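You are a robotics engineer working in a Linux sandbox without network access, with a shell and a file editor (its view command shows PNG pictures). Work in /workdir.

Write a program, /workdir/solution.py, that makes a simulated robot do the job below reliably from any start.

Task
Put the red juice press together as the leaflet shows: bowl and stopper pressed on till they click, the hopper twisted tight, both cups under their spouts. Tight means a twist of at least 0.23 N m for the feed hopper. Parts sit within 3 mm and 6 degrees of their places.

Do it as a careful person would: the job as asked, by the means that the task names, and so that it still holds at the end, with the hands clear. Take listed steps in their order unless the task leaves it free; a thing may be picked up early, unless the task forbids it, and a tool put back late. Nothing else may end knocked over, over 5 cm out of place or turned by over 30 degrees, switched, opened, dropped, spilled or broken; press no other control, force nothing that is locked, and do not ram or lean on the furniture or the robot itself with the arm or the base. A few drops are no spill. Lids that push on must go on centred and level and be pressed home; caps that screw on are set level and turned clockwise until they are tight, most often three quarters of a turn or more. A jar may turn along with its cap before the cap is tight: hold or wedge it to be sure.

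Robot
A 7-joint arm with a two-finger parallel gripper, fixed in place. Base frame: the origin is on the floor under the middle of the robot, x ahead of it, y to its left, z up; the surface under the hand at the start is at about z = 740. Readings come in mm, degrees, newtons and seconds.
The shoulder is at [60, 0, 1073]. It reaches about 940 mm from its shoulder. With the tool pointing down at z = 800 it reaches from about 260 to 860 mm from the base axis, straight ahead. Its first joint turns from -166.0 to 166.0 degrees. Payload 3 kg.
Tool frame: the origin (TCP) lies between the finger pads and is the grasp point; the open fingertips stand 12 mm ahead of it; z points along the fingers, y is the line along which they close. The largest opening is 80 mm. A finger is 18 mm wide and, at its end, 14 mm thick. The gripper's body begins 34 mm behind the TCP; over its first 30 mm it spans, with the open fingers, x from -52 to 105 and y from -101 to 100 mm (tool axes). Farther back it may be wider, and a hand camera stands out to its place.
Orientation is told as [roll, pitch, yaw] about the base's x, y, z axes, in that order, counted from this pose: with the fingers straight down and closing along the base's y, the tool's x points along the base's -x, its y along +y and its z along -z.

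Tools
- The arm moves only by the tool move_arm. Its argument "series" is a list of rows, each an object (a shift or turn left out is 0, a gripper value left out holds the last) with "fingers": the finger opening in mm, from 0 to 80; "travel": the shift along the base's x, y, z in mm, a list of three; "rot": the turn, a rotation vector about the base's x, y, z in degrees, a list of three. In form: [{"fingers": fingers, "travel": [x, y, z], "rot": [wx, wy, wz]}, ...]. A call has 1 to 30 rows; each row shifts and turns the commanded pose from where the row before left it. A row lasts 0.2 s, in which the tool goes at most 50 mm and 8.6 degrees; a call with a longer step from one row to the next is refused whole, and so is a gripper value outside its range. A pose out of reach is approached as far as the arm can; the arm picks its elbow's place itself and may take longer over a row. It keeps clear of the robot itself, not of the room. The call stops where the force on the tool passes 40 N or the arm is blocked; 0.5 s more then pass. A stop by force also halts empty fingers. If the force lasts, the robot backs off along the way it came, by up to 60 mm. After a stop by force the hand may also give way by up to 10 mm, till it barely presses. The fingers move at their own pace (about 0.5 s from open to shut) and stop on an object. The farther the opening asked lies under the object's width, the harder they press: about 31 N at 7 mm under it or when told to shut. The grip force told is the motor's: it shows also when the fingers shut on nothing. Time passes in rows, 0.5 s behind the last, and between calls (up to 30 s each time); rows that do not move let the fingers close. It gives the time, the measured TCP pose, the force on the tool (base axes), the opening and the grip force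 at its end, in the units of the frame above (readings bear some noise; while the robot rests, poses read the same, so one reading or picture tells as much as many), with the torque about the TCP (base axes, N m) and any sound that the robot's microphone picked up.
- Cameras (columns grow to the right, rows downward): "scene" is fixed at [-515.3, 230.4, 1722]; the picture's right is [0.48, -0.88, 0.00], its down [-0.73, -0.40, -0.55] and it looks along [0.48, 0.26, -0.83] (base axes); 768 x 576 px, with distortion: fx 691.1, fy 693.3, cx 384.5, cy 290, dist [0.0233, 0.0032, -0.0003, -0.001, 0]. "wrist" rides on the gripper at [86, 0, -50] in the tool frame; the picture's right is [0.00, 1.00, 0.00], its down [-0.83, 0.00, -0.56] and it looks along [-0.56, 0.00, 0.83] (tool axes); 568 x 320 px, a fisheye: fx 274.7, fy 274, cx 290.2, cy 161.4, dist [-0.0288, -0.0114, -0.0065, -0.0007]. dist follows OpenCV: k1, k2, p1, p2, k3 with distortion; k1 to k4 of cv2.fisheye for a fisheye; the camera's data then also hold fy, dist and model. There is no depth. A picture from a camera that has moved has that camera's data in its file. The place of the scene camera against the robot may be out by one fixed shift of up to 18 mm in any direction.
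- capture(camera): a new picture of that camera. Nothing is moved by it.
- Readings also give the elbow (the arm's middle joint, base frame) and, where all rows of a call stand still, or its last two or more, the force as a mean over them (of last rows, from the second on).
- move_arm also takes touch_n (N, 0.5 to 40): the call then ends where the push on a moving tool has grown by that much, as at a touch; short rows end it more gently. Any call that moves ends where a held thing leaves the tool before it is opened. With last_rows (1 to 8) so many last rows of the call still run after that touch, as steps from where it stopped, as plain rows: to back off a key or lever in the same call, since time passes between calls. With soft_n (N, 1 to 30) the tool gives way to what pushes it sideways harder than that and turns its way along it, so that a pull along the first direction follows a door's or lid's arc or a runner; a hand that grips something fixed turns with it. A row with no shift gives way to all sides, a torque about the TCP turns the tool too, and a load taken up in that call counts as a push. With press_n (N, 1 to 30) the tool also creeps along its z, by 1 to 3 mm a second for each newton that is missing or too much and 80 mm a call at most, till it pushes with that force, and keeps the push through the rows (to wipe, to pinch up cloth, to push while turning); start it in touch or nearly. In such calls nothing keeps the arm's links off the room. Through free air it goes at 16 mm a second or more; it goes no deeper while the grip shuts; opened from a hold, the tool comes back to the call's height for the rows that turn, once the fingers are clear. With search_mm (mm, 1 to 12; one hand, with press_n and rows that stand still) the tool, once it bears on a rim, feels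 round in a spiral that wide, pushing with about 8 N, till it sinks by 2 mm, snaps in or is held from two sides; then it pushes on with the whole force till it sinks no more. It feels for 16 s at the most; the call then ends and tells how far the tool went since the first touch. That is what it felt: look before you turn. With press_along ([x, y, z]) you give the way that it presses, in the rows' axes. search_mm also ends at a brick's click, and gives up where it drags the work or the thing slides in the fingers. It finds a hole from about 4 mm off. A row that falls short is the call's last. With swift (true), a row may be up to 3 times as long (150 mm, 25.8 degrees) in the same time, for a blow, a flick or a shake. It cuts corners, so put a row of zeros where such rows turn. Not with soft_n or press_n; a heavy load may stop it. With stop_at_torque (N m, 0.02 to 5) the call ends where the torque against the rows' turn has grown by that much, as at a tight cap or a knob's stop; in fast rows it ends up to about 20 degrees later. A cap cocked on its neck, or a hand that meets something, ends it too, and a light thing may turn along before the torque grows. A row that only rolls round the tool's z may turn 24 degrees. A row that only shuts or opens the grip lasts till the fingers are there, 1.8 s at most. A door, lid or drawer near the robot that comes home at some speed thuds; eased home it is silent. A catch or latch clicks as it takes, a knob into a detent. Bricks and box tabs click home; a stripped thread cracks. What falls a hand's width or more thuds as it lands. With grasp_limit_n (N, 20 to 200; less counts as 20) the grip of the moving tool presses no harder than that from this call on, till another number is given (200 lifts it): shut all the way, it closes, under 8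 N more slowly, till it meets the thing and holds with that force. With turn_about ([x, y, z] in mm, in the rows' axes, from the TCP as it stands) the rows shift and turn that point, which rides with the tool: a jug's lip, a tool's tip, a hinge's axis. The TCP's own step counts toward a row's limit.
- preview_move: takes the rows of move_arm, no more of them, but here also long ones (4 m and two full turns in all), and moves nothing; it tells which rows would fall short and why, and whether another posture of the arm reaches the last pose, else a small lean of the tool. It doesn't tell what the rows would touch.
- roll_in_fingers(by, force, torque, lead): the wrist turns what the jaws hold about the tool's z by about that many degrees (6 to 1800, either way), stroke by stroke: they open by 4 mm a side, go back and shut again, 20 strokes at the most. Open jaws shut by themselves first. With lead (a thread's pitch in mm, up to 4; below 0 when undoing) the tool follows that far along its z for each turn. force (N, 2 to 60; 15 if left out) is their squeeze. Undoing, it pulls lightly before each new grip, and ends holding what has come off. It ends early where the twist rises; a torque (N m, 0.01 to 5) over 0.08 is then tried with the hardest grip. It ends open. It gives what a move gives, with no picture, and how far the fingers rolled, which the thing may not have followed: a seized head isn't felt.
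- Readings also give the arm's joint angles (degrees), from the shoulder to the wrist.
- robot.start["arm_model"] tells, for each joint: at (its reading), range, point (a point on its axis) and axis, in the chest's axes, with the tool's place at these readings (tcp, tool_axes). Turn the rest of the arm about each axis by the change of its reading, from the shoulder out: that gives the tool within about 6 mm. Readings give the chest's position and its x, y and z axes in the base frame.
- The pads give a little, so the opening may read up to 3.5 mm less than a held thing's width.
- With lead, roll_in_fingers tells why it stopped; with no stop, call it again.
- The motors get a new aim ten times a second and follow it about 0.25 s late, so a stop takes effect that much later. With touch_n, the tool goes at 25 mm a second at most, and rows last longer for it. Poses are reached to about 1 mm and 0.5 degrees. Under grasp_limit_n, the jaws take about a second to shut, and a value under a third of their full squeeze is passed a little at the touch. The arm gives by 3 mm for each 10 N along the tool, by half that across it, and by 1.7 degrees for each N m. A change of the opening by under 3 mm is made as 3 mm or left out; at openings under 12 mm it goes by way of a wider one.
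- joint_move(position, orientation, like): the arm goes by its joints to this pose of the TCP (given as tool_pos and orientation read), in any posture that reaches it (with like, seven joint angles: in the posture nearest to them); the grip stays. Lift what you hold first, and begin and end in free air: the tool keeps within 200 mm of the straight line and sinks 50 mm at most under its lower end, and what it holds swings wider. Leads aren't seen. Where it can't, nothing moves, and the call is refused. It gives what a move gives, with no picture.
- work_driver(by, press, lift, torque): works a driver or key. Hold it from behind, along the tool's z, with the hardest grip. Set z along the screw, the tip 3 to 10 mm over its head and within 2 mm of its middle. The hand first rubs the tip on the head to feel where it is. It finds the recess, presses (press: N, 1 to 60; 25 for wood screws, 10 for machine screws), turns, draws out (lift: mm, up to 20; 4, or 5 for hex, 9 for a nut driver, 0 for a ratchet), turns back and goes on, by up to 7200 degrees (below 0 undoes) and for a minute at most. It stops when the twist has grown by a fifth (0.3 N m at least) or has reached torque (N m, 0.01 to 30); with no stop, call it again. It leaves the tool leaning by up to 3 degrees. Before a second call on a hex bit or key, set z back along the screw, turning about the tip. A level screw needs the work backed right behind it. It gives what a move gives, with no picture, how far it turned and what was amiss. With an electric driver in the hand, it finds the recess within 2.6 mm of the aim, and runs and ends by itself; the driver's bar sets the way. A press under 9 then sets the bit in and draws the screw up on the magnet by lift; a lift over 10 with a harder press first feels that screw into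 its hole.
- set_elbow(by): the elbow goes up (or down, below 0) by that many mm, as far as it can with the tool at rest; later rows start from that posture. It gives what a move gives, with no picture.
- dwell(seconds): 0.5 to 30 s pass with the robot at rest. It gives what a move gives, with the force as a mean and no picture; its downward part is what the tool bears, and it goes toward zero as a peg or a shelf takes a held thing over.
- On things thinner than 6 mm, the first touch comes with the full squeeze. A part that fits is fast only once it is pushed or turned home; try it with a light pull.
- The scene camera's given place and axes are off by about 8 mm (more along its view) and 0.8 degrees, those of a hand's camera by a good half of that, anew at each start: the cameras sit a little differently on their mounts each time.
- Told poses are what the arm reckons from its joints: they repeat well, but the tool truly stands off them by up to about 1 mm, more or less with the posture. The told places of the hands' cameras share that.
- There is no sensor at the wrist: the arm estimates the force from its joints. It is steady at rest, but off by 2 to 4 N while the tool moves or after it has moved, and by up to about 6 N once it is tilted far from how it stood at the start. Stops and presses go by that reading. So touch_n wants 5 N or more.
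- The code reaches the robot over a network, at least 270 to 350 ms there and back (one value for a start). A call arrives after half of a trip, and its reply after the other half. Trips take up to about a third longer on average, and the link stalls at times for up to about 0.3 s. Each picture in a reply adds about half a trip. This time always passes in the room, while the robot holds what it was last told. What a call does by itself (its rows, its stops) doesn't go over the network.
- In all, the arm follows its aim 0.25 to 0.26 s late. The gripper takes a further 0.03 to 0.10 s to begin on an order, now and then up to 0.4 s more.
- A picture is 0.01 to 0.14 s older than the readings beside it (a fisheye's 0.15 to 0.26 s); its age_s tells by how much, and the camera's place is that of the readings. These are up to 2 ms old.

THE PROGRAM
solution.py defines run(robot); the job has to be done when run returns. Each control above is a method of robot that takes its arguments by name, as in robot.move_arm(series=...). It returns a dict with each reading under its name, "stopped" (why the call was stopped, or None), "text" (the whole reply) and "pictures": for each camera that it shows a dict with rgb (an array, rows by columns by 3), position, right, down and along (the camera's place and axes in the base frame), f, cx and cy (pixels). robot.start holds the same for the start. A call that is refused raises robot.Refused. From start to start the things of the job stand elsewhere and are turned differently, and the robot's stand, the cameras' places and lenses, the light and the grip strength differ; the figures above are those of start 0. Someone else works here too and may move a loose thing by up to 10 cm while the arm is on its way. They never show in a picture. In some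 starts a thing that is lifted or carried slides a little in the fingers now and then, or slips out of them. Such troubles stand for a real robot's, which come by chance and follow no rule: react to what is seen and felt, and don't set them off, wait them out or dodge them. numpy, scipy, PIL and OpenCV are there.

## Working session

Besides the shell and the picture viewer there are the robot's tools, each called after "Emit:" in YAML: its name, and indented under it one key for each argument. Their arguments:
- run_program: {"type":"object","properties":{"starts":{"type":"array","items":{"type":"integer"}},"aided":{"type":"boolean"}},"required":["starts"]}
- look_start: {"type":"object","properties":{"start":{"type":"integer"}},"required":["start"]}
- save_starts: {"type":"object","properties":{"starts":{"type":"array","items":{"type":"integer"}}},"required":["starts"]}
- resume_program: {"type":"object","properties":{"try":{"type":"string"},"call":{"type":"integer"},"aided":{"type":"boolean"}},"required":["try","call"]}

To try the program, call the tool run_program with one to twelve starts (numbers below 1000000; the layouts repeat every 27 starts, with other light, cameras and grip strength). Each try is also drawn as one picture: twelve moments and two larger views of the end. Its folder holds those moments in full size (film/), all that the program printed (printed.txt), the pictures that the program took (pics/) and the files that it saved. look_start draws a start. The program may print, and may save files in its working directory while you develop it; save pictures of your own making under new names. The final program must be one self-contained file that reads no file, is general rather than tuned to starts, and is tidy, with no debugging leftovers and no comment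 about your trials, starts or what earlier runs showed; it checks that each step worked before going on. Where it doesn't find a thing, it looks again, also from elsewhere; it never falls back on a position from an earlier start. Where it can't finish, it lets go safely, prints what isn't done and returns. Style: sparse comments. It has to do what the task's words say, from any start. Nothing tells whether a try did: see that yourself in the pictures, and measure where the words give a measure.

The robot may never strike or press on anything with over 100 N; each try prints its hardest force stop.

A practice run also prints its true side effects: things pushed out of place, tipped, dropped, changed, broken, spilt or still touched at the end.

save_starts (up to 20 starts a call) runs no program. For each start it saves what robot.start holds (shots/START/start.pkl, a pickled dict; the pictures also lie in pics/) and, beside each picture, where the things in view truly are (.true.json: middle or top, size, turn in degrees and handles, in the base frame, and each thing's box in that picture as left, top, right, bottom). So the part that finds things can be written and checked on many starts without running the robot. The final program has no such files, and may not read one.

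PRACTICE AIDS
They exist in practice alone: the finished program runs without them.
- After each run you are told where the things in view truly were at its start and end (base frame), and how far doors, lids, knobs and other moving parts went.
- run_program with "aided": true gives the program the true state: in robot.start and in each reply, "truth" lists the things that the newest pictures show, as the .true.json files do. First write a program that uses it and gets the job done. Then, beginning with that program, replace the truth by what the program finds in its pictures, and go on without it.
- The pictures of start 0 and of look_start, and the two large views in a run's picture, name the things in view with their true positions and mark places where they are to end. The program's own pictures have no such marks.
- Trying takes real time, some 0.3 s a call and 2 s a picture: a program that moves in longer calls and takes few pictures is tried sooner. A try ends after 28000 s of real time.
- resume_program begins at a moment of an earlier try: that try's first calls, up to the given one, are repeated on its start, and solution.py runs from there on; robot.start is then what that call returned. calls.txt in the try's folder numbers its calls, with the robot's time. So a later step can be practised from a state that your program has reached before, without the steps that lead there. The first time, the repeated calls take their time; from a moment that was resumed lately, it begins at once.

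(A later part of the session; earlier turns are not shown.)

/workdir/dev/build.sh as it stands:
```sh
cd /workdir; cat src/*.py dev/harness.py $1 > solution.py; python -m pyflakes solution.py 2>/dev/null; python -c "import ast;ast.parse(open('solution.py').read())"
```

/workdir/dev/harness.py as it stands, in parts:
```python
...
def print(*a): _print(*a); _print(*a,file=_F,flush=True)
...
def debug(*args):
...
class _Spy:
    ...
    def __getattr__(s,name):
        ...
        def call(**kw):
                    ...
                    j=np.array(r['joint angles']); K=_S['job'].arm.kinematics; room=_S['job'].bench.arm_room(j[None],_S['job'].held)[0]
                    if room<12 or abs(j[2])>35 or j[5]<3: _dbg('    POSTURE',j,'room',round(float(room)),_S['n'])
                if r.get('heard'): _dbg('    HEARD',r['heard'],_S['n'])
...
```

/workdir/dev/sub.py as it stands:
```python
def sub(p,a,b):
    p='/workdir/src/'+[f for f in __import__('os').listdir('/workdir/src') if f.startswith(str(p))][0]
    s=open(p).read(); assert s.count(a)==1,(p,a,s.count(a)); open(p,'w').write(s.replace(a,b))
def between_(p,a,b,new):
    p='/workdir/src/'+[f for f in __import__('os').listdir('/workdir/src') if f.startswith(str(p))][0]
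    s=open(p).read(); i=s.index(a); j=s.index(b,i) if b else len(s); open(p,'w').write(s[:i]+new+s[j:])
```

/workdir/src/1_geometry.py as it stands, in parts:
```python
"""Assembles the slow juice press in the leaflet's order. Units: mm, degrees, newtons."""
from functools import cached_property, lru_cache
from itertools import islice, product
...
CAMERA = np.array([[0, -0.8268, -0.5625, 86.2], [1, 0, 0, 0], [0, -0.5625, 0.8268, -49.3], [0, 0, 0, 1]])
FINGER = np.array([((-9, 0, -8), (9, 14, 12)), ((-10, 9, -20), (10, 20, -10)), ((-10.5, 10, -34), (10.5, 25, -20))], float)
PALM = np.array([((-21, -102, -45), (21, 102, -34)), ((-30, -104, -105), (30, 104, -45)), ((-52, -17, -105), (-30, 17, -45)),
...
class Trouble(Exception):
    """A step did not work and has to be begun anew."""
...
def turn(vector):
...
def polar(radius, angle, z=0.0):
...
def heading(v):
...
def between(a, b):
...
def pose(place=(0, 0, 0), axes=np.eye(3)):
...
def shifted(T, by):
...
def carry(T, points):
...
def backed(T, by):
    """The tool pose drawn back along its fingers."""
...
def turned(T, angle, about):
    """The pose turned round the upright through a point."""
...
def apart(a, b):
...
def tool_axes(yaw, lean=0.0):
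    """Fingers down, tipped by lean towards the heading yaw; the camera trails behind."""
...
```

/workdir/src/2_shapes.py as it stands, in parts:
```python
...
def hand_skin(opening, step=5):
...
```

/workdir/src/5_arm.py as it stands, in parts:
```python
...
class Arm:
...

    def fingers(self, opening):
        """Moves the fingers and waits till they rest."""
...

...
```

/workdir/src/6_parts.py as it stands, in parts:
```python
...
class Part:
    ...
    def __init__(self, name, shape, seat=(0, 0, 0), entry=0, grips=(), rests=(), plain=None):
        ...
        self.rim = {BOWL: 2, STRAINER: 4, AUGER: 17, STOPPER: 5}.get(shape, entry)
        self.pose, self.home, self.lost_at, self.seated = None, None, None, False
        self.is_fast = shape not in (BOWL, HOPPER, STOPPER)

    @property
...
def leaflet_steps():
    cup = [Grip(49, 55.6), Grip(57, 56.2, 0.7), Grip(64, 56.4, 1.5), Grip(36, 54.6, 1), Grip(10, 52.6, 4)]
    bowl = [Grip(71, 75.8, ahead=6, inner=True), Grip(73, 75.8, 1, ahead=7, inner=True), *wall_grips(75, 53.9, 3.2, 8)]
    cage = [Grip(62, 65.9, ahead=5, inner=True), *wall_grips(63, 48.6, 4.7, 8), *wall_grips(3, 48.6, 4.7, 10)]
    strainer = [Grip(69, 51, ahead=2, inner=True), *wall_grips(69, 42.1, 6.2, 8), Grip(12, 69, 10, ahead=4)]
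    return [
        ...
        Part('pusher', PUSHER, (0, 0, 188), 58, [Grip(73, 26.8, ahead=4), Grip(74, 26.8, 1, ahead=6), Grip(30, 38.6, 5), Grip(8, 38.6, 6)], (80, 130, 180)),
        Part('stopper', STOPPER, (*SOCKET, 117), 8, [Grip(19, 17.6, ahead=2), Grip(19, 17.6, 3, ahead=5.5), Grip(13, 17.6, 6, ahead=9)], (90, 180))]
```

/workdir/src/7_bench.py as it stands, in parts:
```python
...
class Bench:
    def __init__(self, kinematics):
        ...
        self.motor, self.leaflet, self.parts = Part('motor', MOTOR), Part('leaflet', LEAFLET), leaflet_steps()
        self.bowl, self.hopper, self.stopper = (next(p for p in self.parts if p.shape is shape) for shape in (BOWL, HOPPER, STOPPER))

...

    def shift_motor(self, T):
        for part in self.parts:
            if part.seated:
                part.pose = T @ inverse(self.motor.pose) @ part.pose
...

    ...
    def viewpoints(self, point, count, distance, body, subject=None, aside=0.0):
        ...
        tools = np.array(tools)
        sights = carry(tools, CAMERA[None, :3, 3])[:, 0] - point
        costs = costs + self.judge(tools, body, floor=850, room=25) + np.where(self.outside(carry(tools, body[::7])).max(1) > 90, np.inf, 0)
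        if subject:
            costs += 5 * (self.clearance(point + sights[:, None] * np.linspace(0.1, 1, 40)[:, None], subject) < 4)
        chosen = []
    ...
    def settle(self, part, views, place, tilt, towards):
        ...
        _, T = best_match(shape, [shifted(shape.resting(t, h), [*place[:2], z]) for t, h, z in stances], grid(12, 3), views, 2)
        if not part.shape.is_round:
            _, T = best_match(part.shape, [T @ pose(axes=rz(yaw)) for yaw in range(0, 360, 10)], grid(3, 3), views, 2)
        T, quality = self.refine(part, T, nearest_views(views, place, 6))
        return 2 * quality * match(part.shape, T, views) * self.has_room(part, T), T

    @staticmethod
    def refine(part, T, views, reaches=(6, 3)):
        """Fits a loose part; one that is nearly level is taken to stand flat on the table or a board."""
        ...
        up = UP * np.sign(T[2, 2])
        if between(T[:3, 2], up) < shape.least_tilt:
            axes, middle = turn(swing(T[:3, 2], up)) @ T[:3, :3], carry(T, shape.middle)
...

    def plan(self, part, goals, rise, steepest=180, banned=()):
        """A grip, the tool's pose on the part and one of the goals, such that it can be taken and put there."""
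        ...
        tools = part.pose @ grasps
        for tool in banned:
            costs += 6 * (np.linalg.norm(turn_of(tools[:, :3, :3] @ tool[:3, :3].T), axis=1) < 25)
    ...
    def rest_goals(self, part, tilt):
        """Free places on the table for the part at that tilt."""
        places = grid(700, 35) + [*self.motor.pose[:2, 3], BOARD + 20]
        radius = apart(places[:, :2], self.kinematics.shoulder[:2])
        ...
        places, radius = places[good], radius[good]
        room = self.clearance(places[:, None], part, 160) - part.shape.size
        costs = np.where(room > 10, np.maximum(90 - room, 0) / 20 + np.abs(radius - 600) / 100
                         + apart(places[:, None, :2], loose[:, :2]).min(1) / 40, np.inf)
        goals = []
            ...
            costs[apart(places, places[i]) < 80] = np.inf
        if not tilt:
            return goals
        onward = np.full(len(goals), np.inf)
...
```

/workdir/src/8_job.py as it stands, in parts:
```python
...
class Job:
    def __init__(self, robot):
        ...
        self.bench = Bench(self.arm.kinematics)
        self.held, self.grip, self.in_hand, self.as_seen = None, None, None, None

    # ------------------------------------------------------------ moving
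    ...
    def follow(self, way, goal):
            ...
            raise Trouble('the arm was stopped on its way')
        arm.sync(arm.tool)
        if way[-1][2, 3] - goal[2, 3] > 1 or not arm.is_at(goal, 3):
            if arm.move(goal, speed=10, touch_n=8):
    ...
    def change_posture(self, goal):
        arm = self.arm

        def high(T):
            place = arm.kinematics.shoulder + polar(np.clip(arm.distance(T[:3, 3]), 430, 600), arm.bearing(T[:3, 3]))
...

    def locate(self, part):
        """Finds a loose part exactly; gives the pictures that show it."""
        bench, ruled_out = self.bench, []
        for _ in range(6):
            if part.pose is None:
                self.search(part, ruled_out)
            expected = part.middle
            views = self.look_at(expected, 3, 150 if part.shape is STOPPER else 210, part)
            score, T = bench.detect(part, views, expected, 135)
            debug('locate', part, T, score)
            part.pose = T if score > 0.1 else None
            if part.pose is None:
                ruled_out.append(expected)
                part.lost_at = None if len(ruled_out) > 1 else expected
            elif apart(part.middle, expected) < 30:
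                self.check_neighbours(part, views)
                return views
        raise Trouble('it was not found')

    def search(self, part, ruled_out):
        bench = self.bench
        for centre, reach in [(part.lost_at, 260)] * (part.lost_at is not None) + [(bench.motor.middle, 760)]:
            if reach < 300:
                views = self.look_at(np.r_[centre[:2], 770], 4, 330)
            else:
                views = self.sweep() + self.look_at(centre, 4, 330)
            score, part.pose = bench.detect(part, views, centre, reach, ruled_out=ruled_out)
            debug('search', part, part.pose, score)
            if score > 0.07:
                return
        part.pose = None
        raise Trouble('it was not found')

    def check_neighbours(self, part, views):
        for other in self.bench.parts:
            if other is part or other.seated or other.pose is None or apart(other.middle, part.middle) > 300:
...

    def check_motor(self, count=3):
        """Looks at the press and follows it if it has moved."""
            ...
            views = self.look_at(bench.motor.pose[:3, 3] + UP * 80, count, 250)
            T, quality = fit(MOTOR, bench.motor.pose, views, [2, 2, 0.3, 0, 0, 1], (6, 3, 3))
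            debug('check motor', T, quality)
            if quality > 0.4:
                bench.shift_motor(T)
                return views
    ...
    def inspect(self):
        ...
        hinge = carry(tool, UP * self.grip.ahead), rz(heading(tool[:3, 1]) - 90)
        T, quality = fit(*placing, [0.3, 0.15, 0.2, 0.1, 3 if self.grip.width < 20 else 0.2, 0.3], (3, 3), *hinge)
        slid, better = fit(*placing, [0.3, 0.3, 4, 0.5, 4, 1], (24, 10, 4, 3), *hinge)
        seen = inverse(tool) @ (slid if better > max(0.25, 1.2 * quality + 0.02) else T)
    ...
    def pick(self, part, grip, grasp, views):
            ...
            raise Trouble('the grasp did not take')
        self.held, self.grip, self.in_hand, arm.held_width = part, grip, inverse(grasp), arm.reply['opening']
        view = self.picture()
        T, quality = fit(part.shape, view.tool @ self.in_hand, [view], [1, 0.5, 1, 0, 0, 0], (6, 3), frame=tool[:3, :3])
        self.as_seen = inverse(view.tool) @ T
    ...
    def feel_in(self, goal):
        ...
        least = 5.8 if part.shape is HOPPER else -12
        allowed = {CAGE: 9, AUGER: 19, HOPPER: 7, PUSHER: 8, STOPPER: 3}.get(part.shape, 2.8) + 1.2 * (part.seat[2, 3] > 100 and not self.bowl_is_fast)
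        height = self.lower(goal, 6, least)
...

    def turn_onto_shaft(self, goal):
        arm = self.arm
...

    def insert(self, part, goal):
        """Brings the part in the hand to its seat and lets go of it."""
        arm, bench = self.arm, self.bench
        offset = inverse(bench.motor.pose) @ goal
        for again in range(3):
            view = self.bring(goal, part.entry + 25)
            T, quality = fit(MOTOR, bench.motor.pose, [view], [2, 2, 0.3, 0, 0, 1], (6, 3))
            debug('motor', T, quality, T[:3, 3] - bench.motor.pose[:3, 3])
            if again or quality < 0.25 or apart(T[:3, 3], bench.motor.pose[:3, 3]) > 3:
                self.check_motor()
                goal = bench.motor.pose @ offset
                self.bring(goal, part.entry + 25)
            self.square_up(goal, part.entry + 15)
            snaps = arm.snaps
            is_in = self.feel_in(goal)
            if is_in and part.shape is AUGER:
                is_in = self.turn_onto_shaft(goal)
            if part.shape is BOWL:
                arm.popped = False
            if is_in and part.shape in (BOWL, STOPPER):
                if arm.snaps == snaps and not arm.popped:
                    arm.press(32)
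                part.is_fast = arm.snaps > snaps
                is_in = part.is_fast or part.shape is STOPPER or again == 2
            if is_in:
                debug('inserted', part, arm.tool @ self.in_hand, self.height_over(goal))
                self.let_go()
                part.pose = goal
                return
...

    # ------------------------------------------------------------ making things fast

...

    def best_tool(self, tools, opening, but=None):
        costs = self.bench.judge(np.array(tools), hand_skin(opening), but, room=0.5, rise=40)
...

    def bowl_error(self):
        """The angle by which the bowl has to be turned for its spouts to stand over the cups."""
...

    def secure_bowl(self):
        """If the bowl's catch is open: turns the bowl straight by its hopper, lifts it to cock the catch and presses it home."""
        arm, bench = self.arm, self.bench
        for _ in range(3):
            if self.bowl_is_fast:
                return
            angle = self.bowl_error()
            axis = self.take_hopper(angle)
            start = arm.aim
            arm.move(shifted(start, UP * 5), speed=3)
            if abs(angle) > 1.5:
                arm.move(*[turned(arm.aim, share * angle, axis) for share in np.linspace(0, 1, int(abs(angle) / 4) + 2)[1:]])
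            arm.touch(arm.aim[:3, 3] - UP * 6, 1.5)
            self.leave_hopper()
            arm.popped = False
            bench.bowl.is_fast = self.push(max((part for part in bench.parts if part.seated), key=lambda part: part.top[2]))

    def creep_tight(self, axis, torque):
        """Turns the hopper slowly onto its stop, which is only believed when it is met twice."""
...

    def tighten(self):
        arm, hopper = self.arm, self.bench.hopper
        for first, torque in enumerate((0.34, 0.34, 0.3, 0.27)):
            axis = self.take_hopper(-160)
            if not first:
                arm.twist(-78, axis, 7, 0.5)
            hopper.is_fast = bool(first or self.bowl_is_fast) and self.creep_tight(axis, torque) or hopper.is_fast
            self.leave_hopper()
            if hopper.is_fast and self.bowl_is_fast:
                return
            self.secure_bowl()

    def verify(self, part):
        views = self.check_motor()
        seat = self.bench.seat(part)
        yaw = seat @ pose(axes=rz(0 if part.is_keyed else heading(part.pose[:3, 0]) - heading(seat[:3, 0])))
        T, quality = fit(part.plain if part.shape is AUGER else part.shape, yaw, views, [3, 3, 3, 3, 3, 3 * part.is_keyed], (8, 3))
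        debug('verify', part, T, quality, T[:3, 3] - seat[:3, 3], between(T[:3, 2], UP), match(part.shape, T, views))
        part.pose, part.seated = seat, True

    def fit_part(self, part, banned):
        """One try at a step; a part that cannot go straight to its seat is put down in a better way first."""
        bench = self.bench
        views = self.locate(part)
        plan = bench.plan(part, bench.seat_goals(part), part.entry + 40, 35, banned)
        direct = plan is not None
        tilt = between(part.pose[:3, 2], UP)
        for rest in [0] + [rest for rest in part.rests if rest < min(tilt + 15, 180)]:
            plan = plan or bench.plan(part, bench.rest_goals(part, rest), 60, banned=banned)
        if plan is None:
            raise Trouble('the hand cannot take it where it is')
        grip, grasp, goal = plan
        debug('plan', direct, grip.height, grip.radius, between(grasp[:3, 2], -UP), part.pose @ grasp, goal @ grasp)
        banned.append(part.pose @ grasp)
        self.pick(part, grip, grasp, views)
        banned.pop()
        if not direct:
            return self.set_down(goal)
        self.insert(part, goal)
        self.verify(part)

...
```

```bash
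cd /workdir; grep -H -E "SLIDE|slipped" runs/*/debug.txt | sed -E 's/ +/ /g; s/\[ /[/g; s/runs.//; s/.debug.txt//' | cut -c1-110 | awk -F: '{c[$1]++; if (c[$1]<9) print}' | tail -70; grep -l slipped runs/*/printed.txt | wc -l; ls runs | wc -l
```

```text
018_start26:pulp cup: it slipped out of the fingers
019_start26:pusher: it slipped out of the fingers
022_start26: SLIDE pusher 272 [-23.3 -17.3 162.9] tilt 0 z 788.0
022_start26:pusher: it slipped out of the fingers
022_start26: SLIDE stopper 427 [-4.2 15. 137.6] tilt 0 z 759.0
022_start26:stopper: it slipped out of the fingers
022_start26: SLIDE stopper 569 [1.2 0.3 2.2] tilt 1 z 876.0
022_start26: SLIDE stopper 638 [1.3 0.6 2.4] tilt 4 z 900.0
022_start26: SLIDE stopper 703 [2.2 0.3 1.5] tilt 6 z 866.0
022_start26: SLIDE stopper 753 [-0.3 1. -2.3] tilt 7 z 864.0
024_start26: SLIDE pusher 378 [0. 0.3 3. ] tilt 0 z 1100.0
024_start26: SLIDE stopper 526 [19.1 15.3 144.8] tilt 0 z 759.0
024_start26:stopper: it slipped out of the fingers
024_start26: SLIDE stopper 664 [0.5 0.9 2.7] tilt 2 z 900.0
024_start26: SLIDE stopper 766 [1.2 1.2 1.9] tilt 4 z 875.0
024_start26: SLIDE stopper 840 [0.8 -0.2 3.1] tilt 15 z 1025.0
024_start26: SLIDE stopper 882 [1.4 -1.2 1.8] tilt 6 z 880.0
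024_start26: SLIDE stopper 972 [0.6 1.2 2.1] tilt 12 z 999.0
024_start28: SLIDE bowl 155 [2. 1.7 -0.1] tilt 1 z 924.0
024_start28: SLIDE auger 360 [-1.2 -0.4 3.2] tilt 1 z 1034.0
024_start28: SLIDE pusher 732 [0.7 2.4 0.5] tilt 0 z 1048.0
024_start28: SLIDE pusher 753 [-2.4 -1.6 0.1] tilt 1 z 1133.0
024_start28: SLIDE pusher 762 [2.5 1.5 -0.3] tilt 0 z 968.0
024_start28: SLIDE stopper 800 [1.7 0.5 2. ] tilt 4 z 893.0
024_start28: SLIDE stopper 844 [-13.2 13. 252.9] tilt 1 z 778.0
024_start28:stopper: it slipped out of the fingers
024_start36: SLIDE stopper 492 [37. -1.5 102.5] tilt 90 z 757.0
024_start36:stopper: it slipped out of the fingers
024_start36: SLIDE stopper 674 [-0.3 0.8 4.3] tilt 10 z 1063.0
024_start36: SLIDE stopper 689 [1. 0.7 2.4] tilt 5 z 900.0
024_start36: SLIDE stopper 703 [-6. -79.4 311.8] tilt 88 z 749.0
024_start36:stopper: it slipped out of the fingers
026_start1: SLIDE pusher 361 [-1.9 -1. 23.6] tilt 0 z 788.0
026_start1:pusher: it slipped out of the fingers
026_start1: SLIDE stopper 439 [0.3 -0.6 2.5] tilt 1 z 899.0
026_start1: SLIDE stopper 571 [-0.5 -0.5 2.6] tilt 16 z 874.0
026_start3: SLIDE pulp cup 106 [2.2 0.3 2.3] tilt 0 z 910.0
026_start5: SLIDE bowl 184 [-3. -1.2 -0.4] tilt 0 z 932.0
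026_start5: SLIDE bowl 224 [0.3 2.5 -0.9] tilt 2 z 935.0
026_start5: SLIDE bowl 233 [0.3 -2.6 1.1] tilt 2 z 935.0
026_start5: SLIDE bowl 234 [-2.7 0.2 -0.8] tilt 0 z 933.0
026_start5: SLIDE bowl 278 [0.8 2.5 -0.7] tilt 0 z 936.0
026_start5: SLIDE bowl 279 [0.3 -2.1 1.6] tilt 0 z 935.0
026_start5: SLIDE bowl 283 [-2.5 0.3 -1.2] tilt 0 z 958.0
8
53
```

```bash
cd /workdir; cp -r src /tmp/src_026; cat > /tmp/e1.py <<'E'
exec(open('/workdir/dev/sub.py').read())
sub(1,"from functools import","from contextlib import contextmanager\nfrom functools import")
sub(1,"((-10, 9, -20), (10, 20, -10))","((-10, 9, -20), (10, 20, -7))")
# arm
sub(5,'''    def fingers(self, opening):''','''    def raise_elbow(self):
        """The elbow drifts sideways over many moves, but the room for the forearm is judged with it up."""
        wrist = self.kinematics.forward(np.array([self.reply['joint angles']]))[2][0, 5]
        if abs((self.reply['elbow'] - self.kinematics.shoulder) @ polar(1, self.bearing(wrist) + 90)) > 60:
            self.note(self.robot.set_elbow(by=100))

    def fingers(self, opening):''')
# parts
sub(6,"Grip(71, 75.8, ahead=6, inner=True), Grip(73, 75.8, 1, ahead=7, inner=True)","Grip(74, 75.8, ahead=6, inner=True), Grip(75, 75.8, 1, ahead=7, inner=True)")
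sub(6,"Grip(69, 51, ahead=2, inner=True)","Grip(69, 51, ahead=3.5, inner=True)")
sub(6,"Grip(19, 17.6, ahead=2), Grip(19, 17.6, 3, ahead=5.5)","Grip(19, 17.6, ahead=3.5), Grip(19, 17.6, 3, ahead=6)")
sub(6,'''        self.is_fast = shape not in (BOWL, HOPPER, STOPPER)
''','''        self.clicks = shape in (BOWL, STOPPER)
        self.is_fast = not self.clicks and shape is not HOPPER
''')
# bench
sub(7,'''        self.bowl, self.hopper, self.stopper = (next(p for p in self.parts if p.shape is shape) for shape in (BOWL, HOPPER, STOPPER))''',
'''        self.bowl, self.hopper, self.pusher = (next(p for p in self.parts if p.shape is shape) for shape in (BOWL, HOPPER, PUSHER))''')
sub(7,'''    def shift_motor(self, T):
        for part in self.parts:
            if part.seated:''','''    def is_on_press(self, part):
        return part.pose is not None and apart(part.middle[:2], self.seat(part)[:2, 3]) < 25

    def shift_motor(self, T):
        for part in self.parts:
            if self.is_on_press(part):''')
sub(7,'''        sights = carry(tools, CAMERA[None, :3, 3])[:, 0] - point
''','''        eyes = carry(tools, CAMERA[None, :3, 3])
        sights = eyes[:, 0] - point
''')
sub(7,'''            costs += 5 * (self.clearance(point + sights[:, None] * np.linspace(0.1, 1, 40)[:, None], subject) < 4)''',
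'''            target = subject.middle + subject.shape.middle / 2
            costs += 7 * (self.clearance(target + (eyes - target) * np.linspace(0.1, 1, 40)[:, None], subject) < 4)''')
sub(7,'''        if not part.shape.is_round:
            _, T = best_match(part.shape, [T @ pose(axes=rz(yaw)) for yaw in range(0, 360, 10)], grid(3, 3), views, 2)
        T, quality = self.refine(part, T, nearest_views(views, place, 6))
        return 2 * quality * match(part.shape, T, views) * self.has_room(part, T), T
''','''        T, quality = self.refine(part, self.spin(part, T, views), nearest_views(views, place, 6))
        return 2 * quality * match(part.shape, T, views) * self.has_room(part, T), T

    @staticmethod
    def spin(part, T, views):
        """Finds the turn round its own axis of a part that is not round."""
        if part.shape.is_round:
            return T
        return best_match(part.shape, [T @ pose(axes=rz(yaw)) for yaw in range(0, 360, 10)], grid(3, 3), views, 2)[1]

    def detect_on_press(self, part, views):
        """The score and the pose of the part in its seat or, if that matches clearly better, cocked or caught above it."""
        seat, middle = self.seat(part), pose(part.plain.middle)
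        cocked = [seat @ middle @ pose(axes=turn(polar(tilt, towards))) @ inverse(middle)
                  for tilt, towards in [(0, 0), *product((10, 22), range(0, 360, 45))]]
        shifts = np.vstack([grid(12, 3) + UP * z for z in range(3, part.entry + 16, 3)])
        found = []
        for T, play, weight in ((seat, 1, 1), (best_match(part.plain, cocked, shifts, views, 2)[1], 3, 0.7)):
            T, quality = fit(part.shape, self.spin(part, T, views), views, [play] * 5 + [0 if part.shape.is_round else 5], (4, 3))
            found.append((2 * weight * quality * match(part.shape, T, views), T))
            debug('on press', part, T, quality, found[-1][0])
        return max(found, key=lambda entry: entry[0])

    def is_seated(self, part, T):
        off = inverse(self.seat(part)) @ T
        shift = carry(off, part.shape.middle) - part.shape.middle
        return (np.hypot(*shift[:2]) < 3 and abs(shift[2]) < (5.5 if part.shape is HOPPER else 3.5) and between(off[:3, 2], UP) < 5
                and not (part.is_keyed and abs(heading(off[:3, 0])) > 4))
''')
sub(7,'''    @staticmethod
    def refine(part, T, views, reaches=(6, 3)):''','''    @staticmethod
    def refine(part, T, views, reaches=(6, 3)):''')
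sub(7,'''        if between(T[:3, 2], up) < shape.least_tilt:''','''        if between(T[:3, 2], up) < shape.least_tilt:''')
between_(7,"        places = grid(700, 35) +","        room = self.clearance(places[:, None], part, 160)",'''        homes = np.array([p.home for p in self.parts if p.home is not None])[:, :2]
        edges = ConvexHull(np.vstack([homes, self.motor.middle[:2]])).equations
        places = grid(700, 35)[:, :2] + self.motor.pose[:2, 3]
        places = np.vstack([homes, places[(places @ edges[:, :2].T + edges[:, 2]).max(1) < -45]])
        radius = apart(places, self.kinematics.shoulder[:2])
        places = np.c_[places, np.full(len(places), BOARD + 20)]
''')
sub(7,"apart(places[:, None, :2], loose[:, :2]).min(1) / 40, np.inf)","apart(places[:, None, :2], homes).min(1) / 40, np.inf)")
sub(7,"np.abs(radius - 600) / 100","((radius - 580) / 130) ** 2")
sub(7,"        if not tilt:\n            return goals","        if not tilt or not goals:\n            return goals")
# job
sub(8,'''        arm.sync(arm.tool)
        if way[-1][2, 3] - goal[2, 3] > 1''','''        arm.raise_elbow()
        arm.sync(arm.tool)
        if way[-1][2, 3] - goal[2, 3] > 1''')
between_(8,"    def locate(self, part):","    def search(self",'''    def locate(self, part):
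        """Finds a part exactly, on the table or on the press; gives the pictures that show it."""
        bench, ruled_out = self.bench, []
        if bench.is_on_press(part):
            views = self.examine(part)
            if part.pose is not None:
                return views
        for _ in range(6):
            if part.pose is None:
                self.search(part, ruled_out)
            expected = part.middle
            views = self.look_at(expected, 3, 150 if part.shape is STOPPER else 210, part)
            score, T = bench.detect(part, views, expected, 135)
            debug('locate', part, T, score)
            part.pose = T if score > 0.1 else None
            if part.pose is None:
                ruled_out.append(expected)
                part.lost_at = None if len(ruled_out) > 1 else expected
            elif apart(part.middle, expected) < 30:
                self.check_neighbours(part, views)
                return views
        raise Trouble('it was not found')

    def examine(self, part):
        """Looks for the part on the press, and whether it is properly in its seat."""
        bench = self.bench
        views = self.check_motor(3, part)
        score, T = bench.detect_on_press(part, views)
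        part.seated = score > 0.03 and bench.is_seated(part, T) and (part.is_fast or not part.clicks)
        part.pose = bench.seat(part) if part.seated else T if score > 0.03 else None
        part.lost_at = bench.seat(part)[:3, 3]
        debug('verify', part, T, score, part.seated)
        return views

''')
between_(8,"    def check_motor(self, count=3):","            T, quality = fit(MOTOR, bench.motor.pose, views, [2, 2, 0.3, 0, 0, 1], (6, 3, 3))",'''    def check_motor(self, count=3, subject=None):
        """Looks at the press and follows it if it has moved."""
        bench = self.bench
        for _ in range(3):
            point = bench.motor.pose[:3, 3] + UP * 80
            views = self.look_at((point + subject.middle) / 2 if subject else point, count, 240, subject)
''')
sub(8,"            if quality > 0.4:\n                bench.shift_motor(T)","            if quality > 0.35:\n                bench.shift_motor(T)")
sub(8,"3 if self.grip.width < 20 else 0.2, 0.3], (3, 3), *hinge)","3 if part.shape is AUGER else 0.2, 0.3], (3, 3), *hinge)")
sub(8,"[0.3, 0.3, 4, 0.5, 4, 1]","[0.3, 0.3, 4, 0.5, 0.5 if part.shape is STOPPER else 4, 1]")
between_(8,"        allowed = {CAGE: 9","    def turn_onto_shaft",'''        allowed = {BOWL: 4.5, CAGE: 9, AUGER: 19, HOPPER: 7, PUSHER: 8, STOPPER: 3}.get(part.shape, 2.8)
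        allowed += 1.2 * (part.seat[2, 3] > 100 and not self.bowl_is_fast)
        height = self.lower(goal, 6, least)
        if height > allowed:
            height = self.lower(goal, 10, least)
        for radius, angle in product((1.3, 2.6), (0, 180, 60, 240, 120, 300)):
            if height <= allowed or height < part.rim - 3 or (part.shape is STOPPER and arm.popped):
                break
            up = shifted(arm.aim, UP * 5)
            arm.move(up, pose([*(middle[:3, 3] + polar(radius, angle))[:2], up[2, 3]], middle[:3, :3]), speed=5)
            height = self.lower(goal, 9 if part.shape is STOPPER else 6, least)
        return height <= allowed

''')
between_(8,"    def insert(self, part, goal):","    # ------------------------------------------------------------ making things fast",'''    def insert(self, part, goal):
        """Brings the part in the hand to its seat, presses it till it clicks if it has a catch, and lets go of it."""
        arm, bench = self.arm, self.bench
        offset = inverse(bench.motor.pose) @ goal
        for _ in range(2):
            view = self.bring(goal, part.entry + 25)
            T, quality = fit(MOTOR, bench.motor.pose, [view], [2, 2, 0.3, 0, 0, 1], (6, 3))
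            debug('motor', T, quality, T[:3, 3] - bench.motor.pose[:3, 3])
            if quality < 0.25 or apart(T[:3, 3], bench.motor.pose[:3, 3]) > 3:
                self.check_motor()
                goal = bench.motor.pose @ offset
                self.bring(goal, part.entry + 25)
            self.square_up(goal, part.entry + 15)
            snaps = arm.snaps
            arm.popped &= part.shape is not BOWL
            if self.feel_in(goal) and (part.shape is not AUGER or self.turn_onto_shaft(goal)):
                if part.clicks:
                    if arm.snaps == snaps and not arm.popped:
                        arm.press(33)
                    part.is_fast = arm.snaps > snaps
                debug('inserted', part, arm.tool @ self.in_hand, self.height_over(goal))
                return self.let_go()
            arm.move(shifted(arm.aim, UP * (part.entry + 15 - self.height_over(goal))), speed=8)
            if part.shape is STOPPER and arm.popped:
                break
        raise Trouble('it does not go in')

''')
between_(8,"    def best_tool(self","    def bowl_error(self):",'''    def best_tool(self, tools, opening):
        costs = self.bench.judge(np.array(tools), hand_skin(opening), self.bench.hopper, rise=40)
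        if not np.isfinite(costs).any():
            raise Trouble('the hand has no room')
        return tools[costs.argmin()]

    def push_hopper(self):
        """Presses on the hopper's mouth with the fingertips; tells whether the bowl's catch took."""
        arm, top, snaps = self.arm, self.bench.hopper.top, self.arm.snaps
        tool = self.best_tool([backed(pose(top + UP * 3, tool_axes(yaw, lean)), 12 + 9 * np.tan(np.radians(abs(lean))))
                               for yaw in range(0, 360, 15) for lean in (-20, -10, 0, 10, 20)], 44)
        arm.fingers(44)
        self.travel(shifted(tool, UP * 25), [tool])
        if arm.touch(tool[:3, 3] - UP * 10, 3) and arm.snaps == snaps:
            arm.press(33)
        arm.move(shifted(tool, UP * 25), speed=10)
        return arm.snaps > snaps

    @contextmanager
    def holding_hopper(self, angle):
        """Grips the hopper's tube so that it can be turned by that angle; gives its axis."""
        arm, hopper = self.arm, self.bench.hopper
        axis = hopper.pose[:3, 3]
        yaws = arm.bearing(axis) + 40 - angle / 2 + np.array([0] if abs(angle) > 100 else [0, -40, 40, -80, 80])
        tool = self.best_tool([pose(axis + UP * 55, tool_axes(yaw, lean)) for yaw in yaws for lean in range(-45, 46, 9)], 80)
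        arm.fingers(80)
        self.travel(backed(tool, 50), [turned(tool, share * angle, axis) for share in (0, 0.5, 1)])
        view = self.picture()
        arm.sync(view.tool)
        T, quality = fit(HOPPER, hopper.pose, [view], [1, 1, 2, 0, 0, 0], (6, 3))
        debug('hopper', hopper, T, quality)
        if quality < 0.3 or apart(T[:2, 3], axis[:2]) > 3:
            hopper.seated = False
            raise Trouble('the hopper is not on the bowl')
        correction = (T[:3, 3] - axis) * [0.6, 0.6, 0]
        arm.move(backed(shifted(tool, correction), 45))
        if arm.touch(tool[:3, 3] + correction, 5):
            arm.move(backed(tool, 50), speed=12)
            raise Trouble('the fingers do not go round the hopper')
        arm.fingers(0)
        debug('gripped', arm.reply['opening'], arm.force, arm.reply['torque'])
        try:
            yield axis + correction
        finally:
            arm.ease_off()
            arm.fingers(80)
            arm.sync(arm.tool)
            arm.move(backed(arm.aim, 50), speed=12)

''')
between_(8,"    def secure_bowl(self):","    def creep_tight",'''    def secure_bowl(self):
        """Turns a bowl whose catch is open straight by its hopper, lifts it to cock the catch and presses it home."""
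        arm, bench = self.arm, self.bench
        if bench.pusher.seated:
            self.put_aside(bench.pusher, self.examine(bench.pusher))
        angle = self.bowl_error()
        with self.holding_hopper(angle) as axis:
            arm.move(shifted(arm.aim, UP * 5), speed=3)
            if abs(angle) > 1.5:
                arm.move(*[turned(arm.aim, share * angle, axis) for share in np.linspace(0, 1, int(abs(angle) / 4) + 2)[1:]])
            arm.touch(arm.aim[:3, 3] - UP * 6, 1.5)
        arm.popped = False
        bench.bowl.is_fast = self.push_hopper()

''')
between_(8,"    def tighten(self):",None,'''    def tighten(self):
        """Screws the hopper down; a loose bowl turns along, so it is only tried for tightness against a fast one."""
        hopper = self.bench.hopper
        with self.holding_hopper(-160) as axis:
            if not self.twists:
                self.arm.twist(-78, axis, 7, 0.5)
            if self.bowl_is_fast:
                hopper.is_fast = self.creep_tight(axis, max(0.34 - 0.02 * self.twists, 0.28))
        self.twists += 1

    # ------------------------------------------------------------ the steps

    def take(self, part, plan, views):
        grip, grasp, goal = plan
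        debug('plan', grip.height, grip.radius, between(grasp[:3, 2], -UP), part.pose @ grasp, goal @ grasp)
        part.failed_grasps.append(part.pose @ grasp)
        self.pick(part, grip, grasp, views)
        part.failed_grasps.pop()
        return goal

    def put_aside(self, part, views):
        """Puts the part on a free place, upright if the hand can do that in one go."""
        bench, tilt = self.bench, between(part.pose[:3, 2], UP)
        for rest in [0] + [rest for rest in part.rests if rest < min(tilt + 15, 180)]:
            plan = bench.plan(part, bench.rest_goals(part, rest), 60)
            if plan:
                return self.set_down(self.take(part, plan, views))
        raise Trouble('the hand cannot take it where it is')

    def fit_part(self, part):
        """A part that cannot go straight to its seat is put down in a better way first."""
        views = self.locate(part)
        if part.seated:
            return
        plan = self.bench.plan(part, self.bench.seat_goals(part), part.entry + 40, 35)
        if plan is None:
            return self.put_aside(part, views)
        self.insert(part, self.take(part, plan, views))
        self.examine(part)

    def empty_hand(self):
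        arm, bench, part = self.arm, self.bench, self.held
        if arm.held_width is None:
            place = (arm.tool @ self.in_hand)[:3, 3]
            part.pose = bench.seat(part) if apart(place[:2], bench.seat(part)[:2, 3]) < 70 else None
            part.lost_at, self.held = place, None
            arm.fingers(self.grip.loose)
            arm.note(self.robot.dwell(seconds=2))
            return
        for tilt in (0, *part.rests):
            goals = np.array([goal for goal, _ in bench.rest_goals(part, tilt)]).reshape(-1, 4, 4)
            costs = bench.judge_places(part, self.grip, goals @ inverse(self.in_hand), 60)
            if np.isfinite(costs).any():
                self.set_down(goals[costs.argmin()])
                self.check_motor()
                return
        raise Trouble('there is no place to put it down')

    def is_done(self, part):
        return part.seated and (self.bowl_is_fast if part.shape is BOWL else part.is_fast)

    def next_step(self):
        """What to do next, and to which part. A catch that opens under the inner parts is closed again by way of the hopper."""
        bench = self.bench
        if self.held:
            return self.held, self.empty_hand
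        if bench.hopper.seated and self.twists and not self.bowl_is_fast:
            return bench.bowl, self.secure_bowl
        for part in bench.parts:
            if not part.seated:
                return part, lambda: self.fit_part(part)
            if part is bench.hopper and not part.is_fast:
                return part, self.tighten
        return None, None

    def assemble(self):
        self.survey()
        tries = {part: 0 for part in self.bench.parts}
        while True:
            part, step = self.next_step()
            if part is None or tries[part] > (20 if self.held else 16):
                return
            tries[part] += 1
            try:
                step()
            except (Trouble, self.robot.Refused) as trouble:
                print(f'{part.name}: {trouble}')


def run(robot):
    job = Job(robot)
    try:
        job.assemble()
    except Trouble as trouble:
        print(trouble)
    left = [part.name for part in job.bench.parts if not job.is_done(part)]
    print('Not done: ' + ', '.join(left) if left else 'The juice press is assembled.')
''')
sub(8,"        self.held, self.grip, self.in_hand, self.as_seen = None, None, None, None\n","        self.held, self.grip, self.in_hand, self.as_seen, self.twists = None, None, None, None, 0\n")
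sub(8,'''        self.held, self.grip, self.in_hand, arm.held_width = part, grip, inverse(grasp), arm.reply['opening']
''','''        self.held, self.grip, self.in_hand, arm.held_width = part, grip, inverse(grasp), arm.reply['opening']
        part.seated = False
''')
sub(6,"        self.pose, self.home, self.lost_at, self.seated = None, None, None, False\n","        self.pose, self.home, self.lost_at, self.seated, self.failed_grasps = None, None, None, False, []\n")
sub(7,"steepest=180, banned=()):","steepest=180):")
sub(7,"for tool in banned:","for tool in part.failed_grasps:")
E
python /tmp/e1.py; sed -i 's/if room<12 or abs(j\[2\])>35 or j\[5\]<3: _dbg/if room<5 or j[5]<3: _dbg/; s/if name==.joint_move.: _dbg/if name=="set_elbow": _dbg("    ELBOW",r["joint angles"],_S["n"])\n                if name=="joint_move": _dbg/' dev/harness.py; sh dev/build.sh; cat > dev/t21.py <<'E'
exec(open('/workdir/dev/lib.py').read())
for p in leaflet_steps():
    print(p.name,[(g.height,g.ahead,g.radius,[int(l) for gg,l in p.holds if gg is g]) for g in p.grips])
E
python dev/t21.py | sed 's/, /,/g' | cut -c1-900
```

```text
juice cup [(49,0.0,0.0,[-100,-90,-80,-25,-20,-15,-10,-5,0,5,10,15,20,25,80,90,100]),(57,0.0,0.0,[-100,-90,-80,-60,-50,-45,-40,-35,-30,-25,-20,-15,-10,-5,0,5,10,15,20,25,30,35,40,45,50,60,80,90,100]),(64,0.0,0.0,[-100,-90,-80,-70,-60,-50,-45,-40,-35,-30,-25,-20,-15,-10,-5,0,5,10,15,20,25,30,35,40,45,50,60,70,80,90,100]),(36,0.0,0.0,[-100,-90,90,100]),(10,0.0,0.0,[-170,-160,-150,-140,-130,-120,-110,-100,-90,-80,80,90,100,110,120,130,140,150,160,170,180])]
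pulp cup [(49,0.0,0.0,[-100,-90,-80,-25,-20,-15,-10,-5,0,5,10,15,20,25,80,90,100]),(57,0.0,0.0,[-100,-90,-80,-60,-50,-45,-40,-35,-30,-25,-20,-15,-10,-5,0,5,10,15,20,25,30,35,40,45,50,60,80,90,100]),(64,0.0,0.0,[-100,-90,-80,-70,-60,-50,-45,-40,-35,-30,-25,-20,-15,-10,-5,0,5,10,15,20,25,30,35,40,45,50,60,70,80,90,100]),(36,0.0,0.0,[-100,-90,90,100]),(10,0.0,0.0,[-170,-160,-150,-140,-130,-120,-110,-100,-90,-80,80,90,100,110,120,130,140,150,160,170,180])]
bowl [(74,6,0.0,[-20,-15,-10,-5,0,5,10,15,20]),(75,7,0.0,[-25,-20,-15,-10,-5,0,5,10,15,20,25]),(75,3,-53.9,[-45,-40,-35,-30,-25,-20,-15,-10,-5,0,5,10,15,20,25,30,35,40,45]),(75,3,53.9,[-45,-40,-35,-30,-25,-20,-15,-10,-5,0,5,10,15,20,25,30,35,40,45])]
wiper cage [(62,5,0.0,[-25,-20,-15,-10,-5,0,5,10,15,20,25]),(63,3,-48.6,[-50,-45,-40,-35,-30,-25,-20,-15,-10,-5,0,5,10,15,20,25,30,35,40,45,50]),(63,3,48.6,[-50,-45,-40,-35,-30,-25,-20,-15,-10,-5,0,5,10,15,20,25,30,35,40,45,50]),(3,3,-48.6,[-170,-160,-150,-140,-130,130,140,150,160,170,180]),(3,3,48.6,[-170,-160,-150,-140,-130,130,140,150,160,170,180])]
strainer [(69,3.5,0.0,[-20,-15,-10,-5,0,5,10,15,20]),(69,3,-42.1,[-50,-45,-40,-35,-30,-25,-20,-15,-10,-5,0,5,10,15,20,25,30,35,40,45,50]),(69,3,42.1,[-50,-45,-40,-35,-30,-25,-20,-15,-10,-5,0,5,10,15,20,25,30,35,40,45,50]),(12,4,0.0,[-170,-160,-150,-140,-130,-120,-110,-100,100,110,120,130,140,150,160,170,180])]
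auger [(66,4,0.0,[-100,-90,-80,-20,-15,-10,-5,0,5,10,15,20,80,90,100]),(67,6,0.0,[-110,-100,-90,-80,-70,-60,-50,-45,-40,-35,-30,-25,-20,-15,-10,-5,0,5,10,15,20,25,30,35,40,45,50,60,70,80,90,100,110]),(22,4,0.0,[-170,-160,-150,-140,-130,-120,-110,-100,-90,-80,-70,-60,-50,-45,-40,40,45,50,60,70,80,90,100,110,120,130,140,150,160,170,180])]
hopper [(54,0.0,0.0,[-70,-40,-30,-25,-20,-15,-10,-5,0,5,10,15,20,25,30,40,70,80,90]),(70,3,0.0,[-90,-80,-70,-60,-50,-45,-40,-35,-30,-25,-20,-15,-10,-5,0,5,10,15,20,25,30,35,40,45,50,60,70,80,100])]
pusher [(73,4,0.0,[-90,-10,-5,0,5,10,90]),(74,6,0.0,[-90,-80,-70,-60,-50,-45,-40,-35,-30,-25,-20,-15,-10,-5,0,5,10,15,20,25,30,35,40,45,50,60,70,80,90]),(30,0.0,0.0,[-120,-110,-100,-90,90,100,110,120,180]),(8,0.0,0.0,[-170,-160,-150,-140,-130,-120,-110,-100,-90,-80,-70,80,90,100,110,120,130,140,150,160,170,180])]
stopper [(19,3.5,0.0,[-170,-160,-150,-140,-130,-120,-110,-100,-90,-80,-70,-60,-50,-45,-40,-35,-30,-25,-20,-15,-10,-5,0,5,10,15,20,25,30,35,40,45,50,60,70,80,90,100,110,120,130,140,150,160,170,180]),(19,6,0.0,[-170,-160,-150,-140,-130,-120,-110,-100,-90,-80,-70,-60,-50,-45,-40,-35,-30,-25,-20,-15,-10,-5,0,5,10,15,20,25,30,35,40,45,50,60,70,80,90,100,110,120,130,140,150,160,170,180]),(13,9,0.0,[-170,-160,-150,-140,-130,-120,-110,-100,-90,-80,-70,-60,-50,-45,-40,-35,-30,-25,-20,-15,-10,-5,0,5,10,15,20,25,30,35,40,45,50,60,70,80,90,100,110,120,130,140,150,160,170,180])]
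```

```bash
cd /workdir; cat > /tmp/e2.py <<'E'
exec(open('/workdir/dev/sub.py').read())
sub(8,'''        part.seated = False
        view = self.picture()''','''        part.seated = False
        if part.shape is HOPPER:
            self.twists = 0
        view = self.picture()''')
sub(8,'''

def run(robot):
    job = Job(robot)
    try:
        job.assemble()
    except Trouble as trouble:
        print(trouble)
''','''
    def withdraw(self):
        """Leaves the hand empty and clear of everything."""
        arm, arm.held_width = self.arm, None
        if self.held:
            self.lower(pose(UP * TABLE), least=0)
            self.let_go()
        if arm.aim[2, 3] < 1050:
            arm.move(shifted(arm.aim, UP * (1050 - arm.aim[2, 3])), speed=15)


def run(robot):
    job = Job(robot)
    for stage in (job.assemble, job.withdraw):
        try:
            stage()
        except (Trouble, robot.Refused) as trouble:
            print(trouble)
''')
sub(8,"        arm, arm.held_width = self.arm, None\n","        arm = self.arm\n        arm.held_width = None\n")
E
python /tmp/e2.py; sh dev/build.sh
```

```text
(no output)
```

Emit:
run_program:
  starts: [54,56,71]
  aided: true

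```text
start 54: the program ran to its end; ended at 1237 s after 730 calls; force stops 2, the hardest at 40 N; side effects: none; picture: runs/035_start54/film.png
truly, at the start (base frame, mm): juicer motor middle [65.0, 488.0, 804.0], turned 0.0 degrees; juice cup middle [-143.0, 318.0, 784.0], turned -90.0 degrees; pulp cup middle [472.0, 318.0, 784.0], turned 161.0 degrees; wiper cage middle [-259.0, 378.0, 782.0], turned 67.0 degrees; strainer basket middle [460.0, 453.0, 785.0], turned -175.0 degrees; auger middle [308.0, 397.0, 784.0], turned 94.0 degrees; pusher middle [273.0, 516.0, 788.0], turned -91.0 degrees; juicing bowl middle [-344.0, 583.0, 789.0], turned 87.0 degrees; feed hopper middle [457.0, 620.0, 785.0], turned -53.0 degrees; spout stopper middle [-109.0, 535.0, 759.0], turned 116.0 degrees; white draining board middle [374.0, 447.0, 744.0], turned -2.0 degrees
truly, at the end (base frame, mm): juicer motor middle [65.0, 488.0, 804.0], turned 1.0 degrees; juice cup middle [-2.0, 433.0, 788.0], turned -150.0 degrees; pulp cup middle [133.0, 434.0, 788.0], turned -19.0 degrees; pusher middle [65.0, 516.0, 968.0], turned 144.0 degrees; juicing bowl middle [65.0, 504.0, 879.0], turned 0.0 degrees; feed hopper middle [65.0, 515.0, 949.0], turned -84.0 degrees; spout stopper middle [13.0, 454.0, 868.0], turned 128.0 degrees; white draining board middle [374.0, 447.0, 744.0], turned -2.0 degrees
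auger: it slipped out of the fingers
stopper: it slipped out of the fingers
The juice press is assembled.

start 56: the program ran to its end; ended at 1563 s after 901 calls; force stops 0; side effects: none; picture: runs/035_start56/film.png
truly, at the start (base frame, mm): juicer motor middle [493.0, 636.0, 804.0], turned -139.0 degrees; juice cup middle [164.0, 614.0, 784.0], turned 137.0 degrees; pulp cup middle [499.0, 315.0, 784.0], turned -92.0 degrees; wiper cage middle [89.0, 819.0, 781.0], turned -61.0 degrees; strainer basket middle [716.0, 164.0, 782.0], turned -130.0 degrees; auger middle [602.0, 514.0, 776.0], turned 128.0 degrees; pusher middle [698.0, 460.0, 788.0], turned -52.0 degrees; juicing bowl middle [324.0, 808.0, 789.0], turned -44.0 degrees; feed hopper middle [791.0, 321.0, 785.0], turned -119.0 degrees; spout stopper middle [240.0, 735.0, 759.0], turned 73.0 degrees
truly, at the end (base frame, mm): juicer motor middle [493.0, 636.0, 804.0], turned -139.0 degrees; juice cup middle [509.0, 722.0, 788.0], turned -63.0 degrees; pulp cup middle [406.0, 634.0, 788.0], turned 10.0 degrees; pusher middle [511.0, 616.0, 968.0], turned -71.0 degrees; juicing bowl middle [503.0, 624.0, 879.0], turned -139.0 degrees; feed hopper middle [511.0, 616.0, 949.0], turned -63.0 degrees; spout stopper middle [499.0, 316.0, 759.0], turned 76.0 degrees; white draining board middle [677.0, 342.0, 744.0], turned -52.0 degrees
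Not done: stopper

start 71: the program ran to its end; ended at 1424 s after 808 calls; force stops 0; side effects: none; picture: runs/035_start71/film.png
truly, at the start (base frame, mm): juicer motor middle [476.0, -371.0, 804.0], turned 136.0 degrees; juice cup middle [514.0, -168.0, 784.0], turned -49.0 degrees; pulp cup middle [222.0, -373.0, 781.0], turned -57.0 degrees; wiper cage middle [727.0, -10.0, 781.0], turned 174.0 degrees; strainer basket middle [151.0, -651.0, 785.0], turned -157.0 degrees; auger middle [264.0, -476.0, 784.0], turned -3.0 degrees; pusher middle [400.0, -587.0, 788.0], turned -71.0 degrees; juicing bowl middle [816.0, -209.0, 789.0], turned -122.0 degrees; feed hopper middle [330.0, -757.0, 785.0], turned 27.0 degrees; spout stopper middle [668.0, -377.0, 751.0], turned -163.0 degrees; white draining board middle [251.0, -605.0, 744.0], turned -136.0 degrees
truly, at the end (base frame, mm): juicer motor middle [476.0, -371.0, 804.0], turned 136.0 degrees; juice cup middle [564.0, -379.0, 788.0], turned -62.0 degrees; pulp cup middle [465.0, -285.0, 788.0], turned 65.0 degrees; pusher middle [457.0, -391.0, 969.0], turned -115.0 degrees; juicing bowl middle [465.0, -383.0, 881.0], turned 136.0 degrees; feed hopper middle [457.0, -391.0, 950.0], turned -61.0 degrees; spout stopper middle [522.0, -386.0, 875.0], turned -122.0 degrees; juicer leaflet middle [868.0, -505.0, 873.0], turned -127.0 degrees; teal draining board middle [689.0, -173.0, 744.0], turned -128.0 degrees
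stopper: the grasp did not take
bowl: the hopper is not on the bowl
hopper: it slipped out of the fingers
stopper: the hand cannot take it where it is
stopper: the hand cannot take it where it is
stopper: the hand cannot take it where it is
stopper: the hand cannot take it where it is
stopper: the hand cannot take it where it is
stopper: the hand cannot take it where it is
stopper: the hand cannot take it where it is
stopper: the hand cannot take it where it is
stopper: the hand cannot take it where it is
stopper: the hand cannot take it where it is
stopper: the hand cannot take it where it is
stopper: the hand cannot take it where it is
stopper: the hand cannot take it where it is
stopper: the hand cannot take it where it is
Not done: bowl, stopper
```

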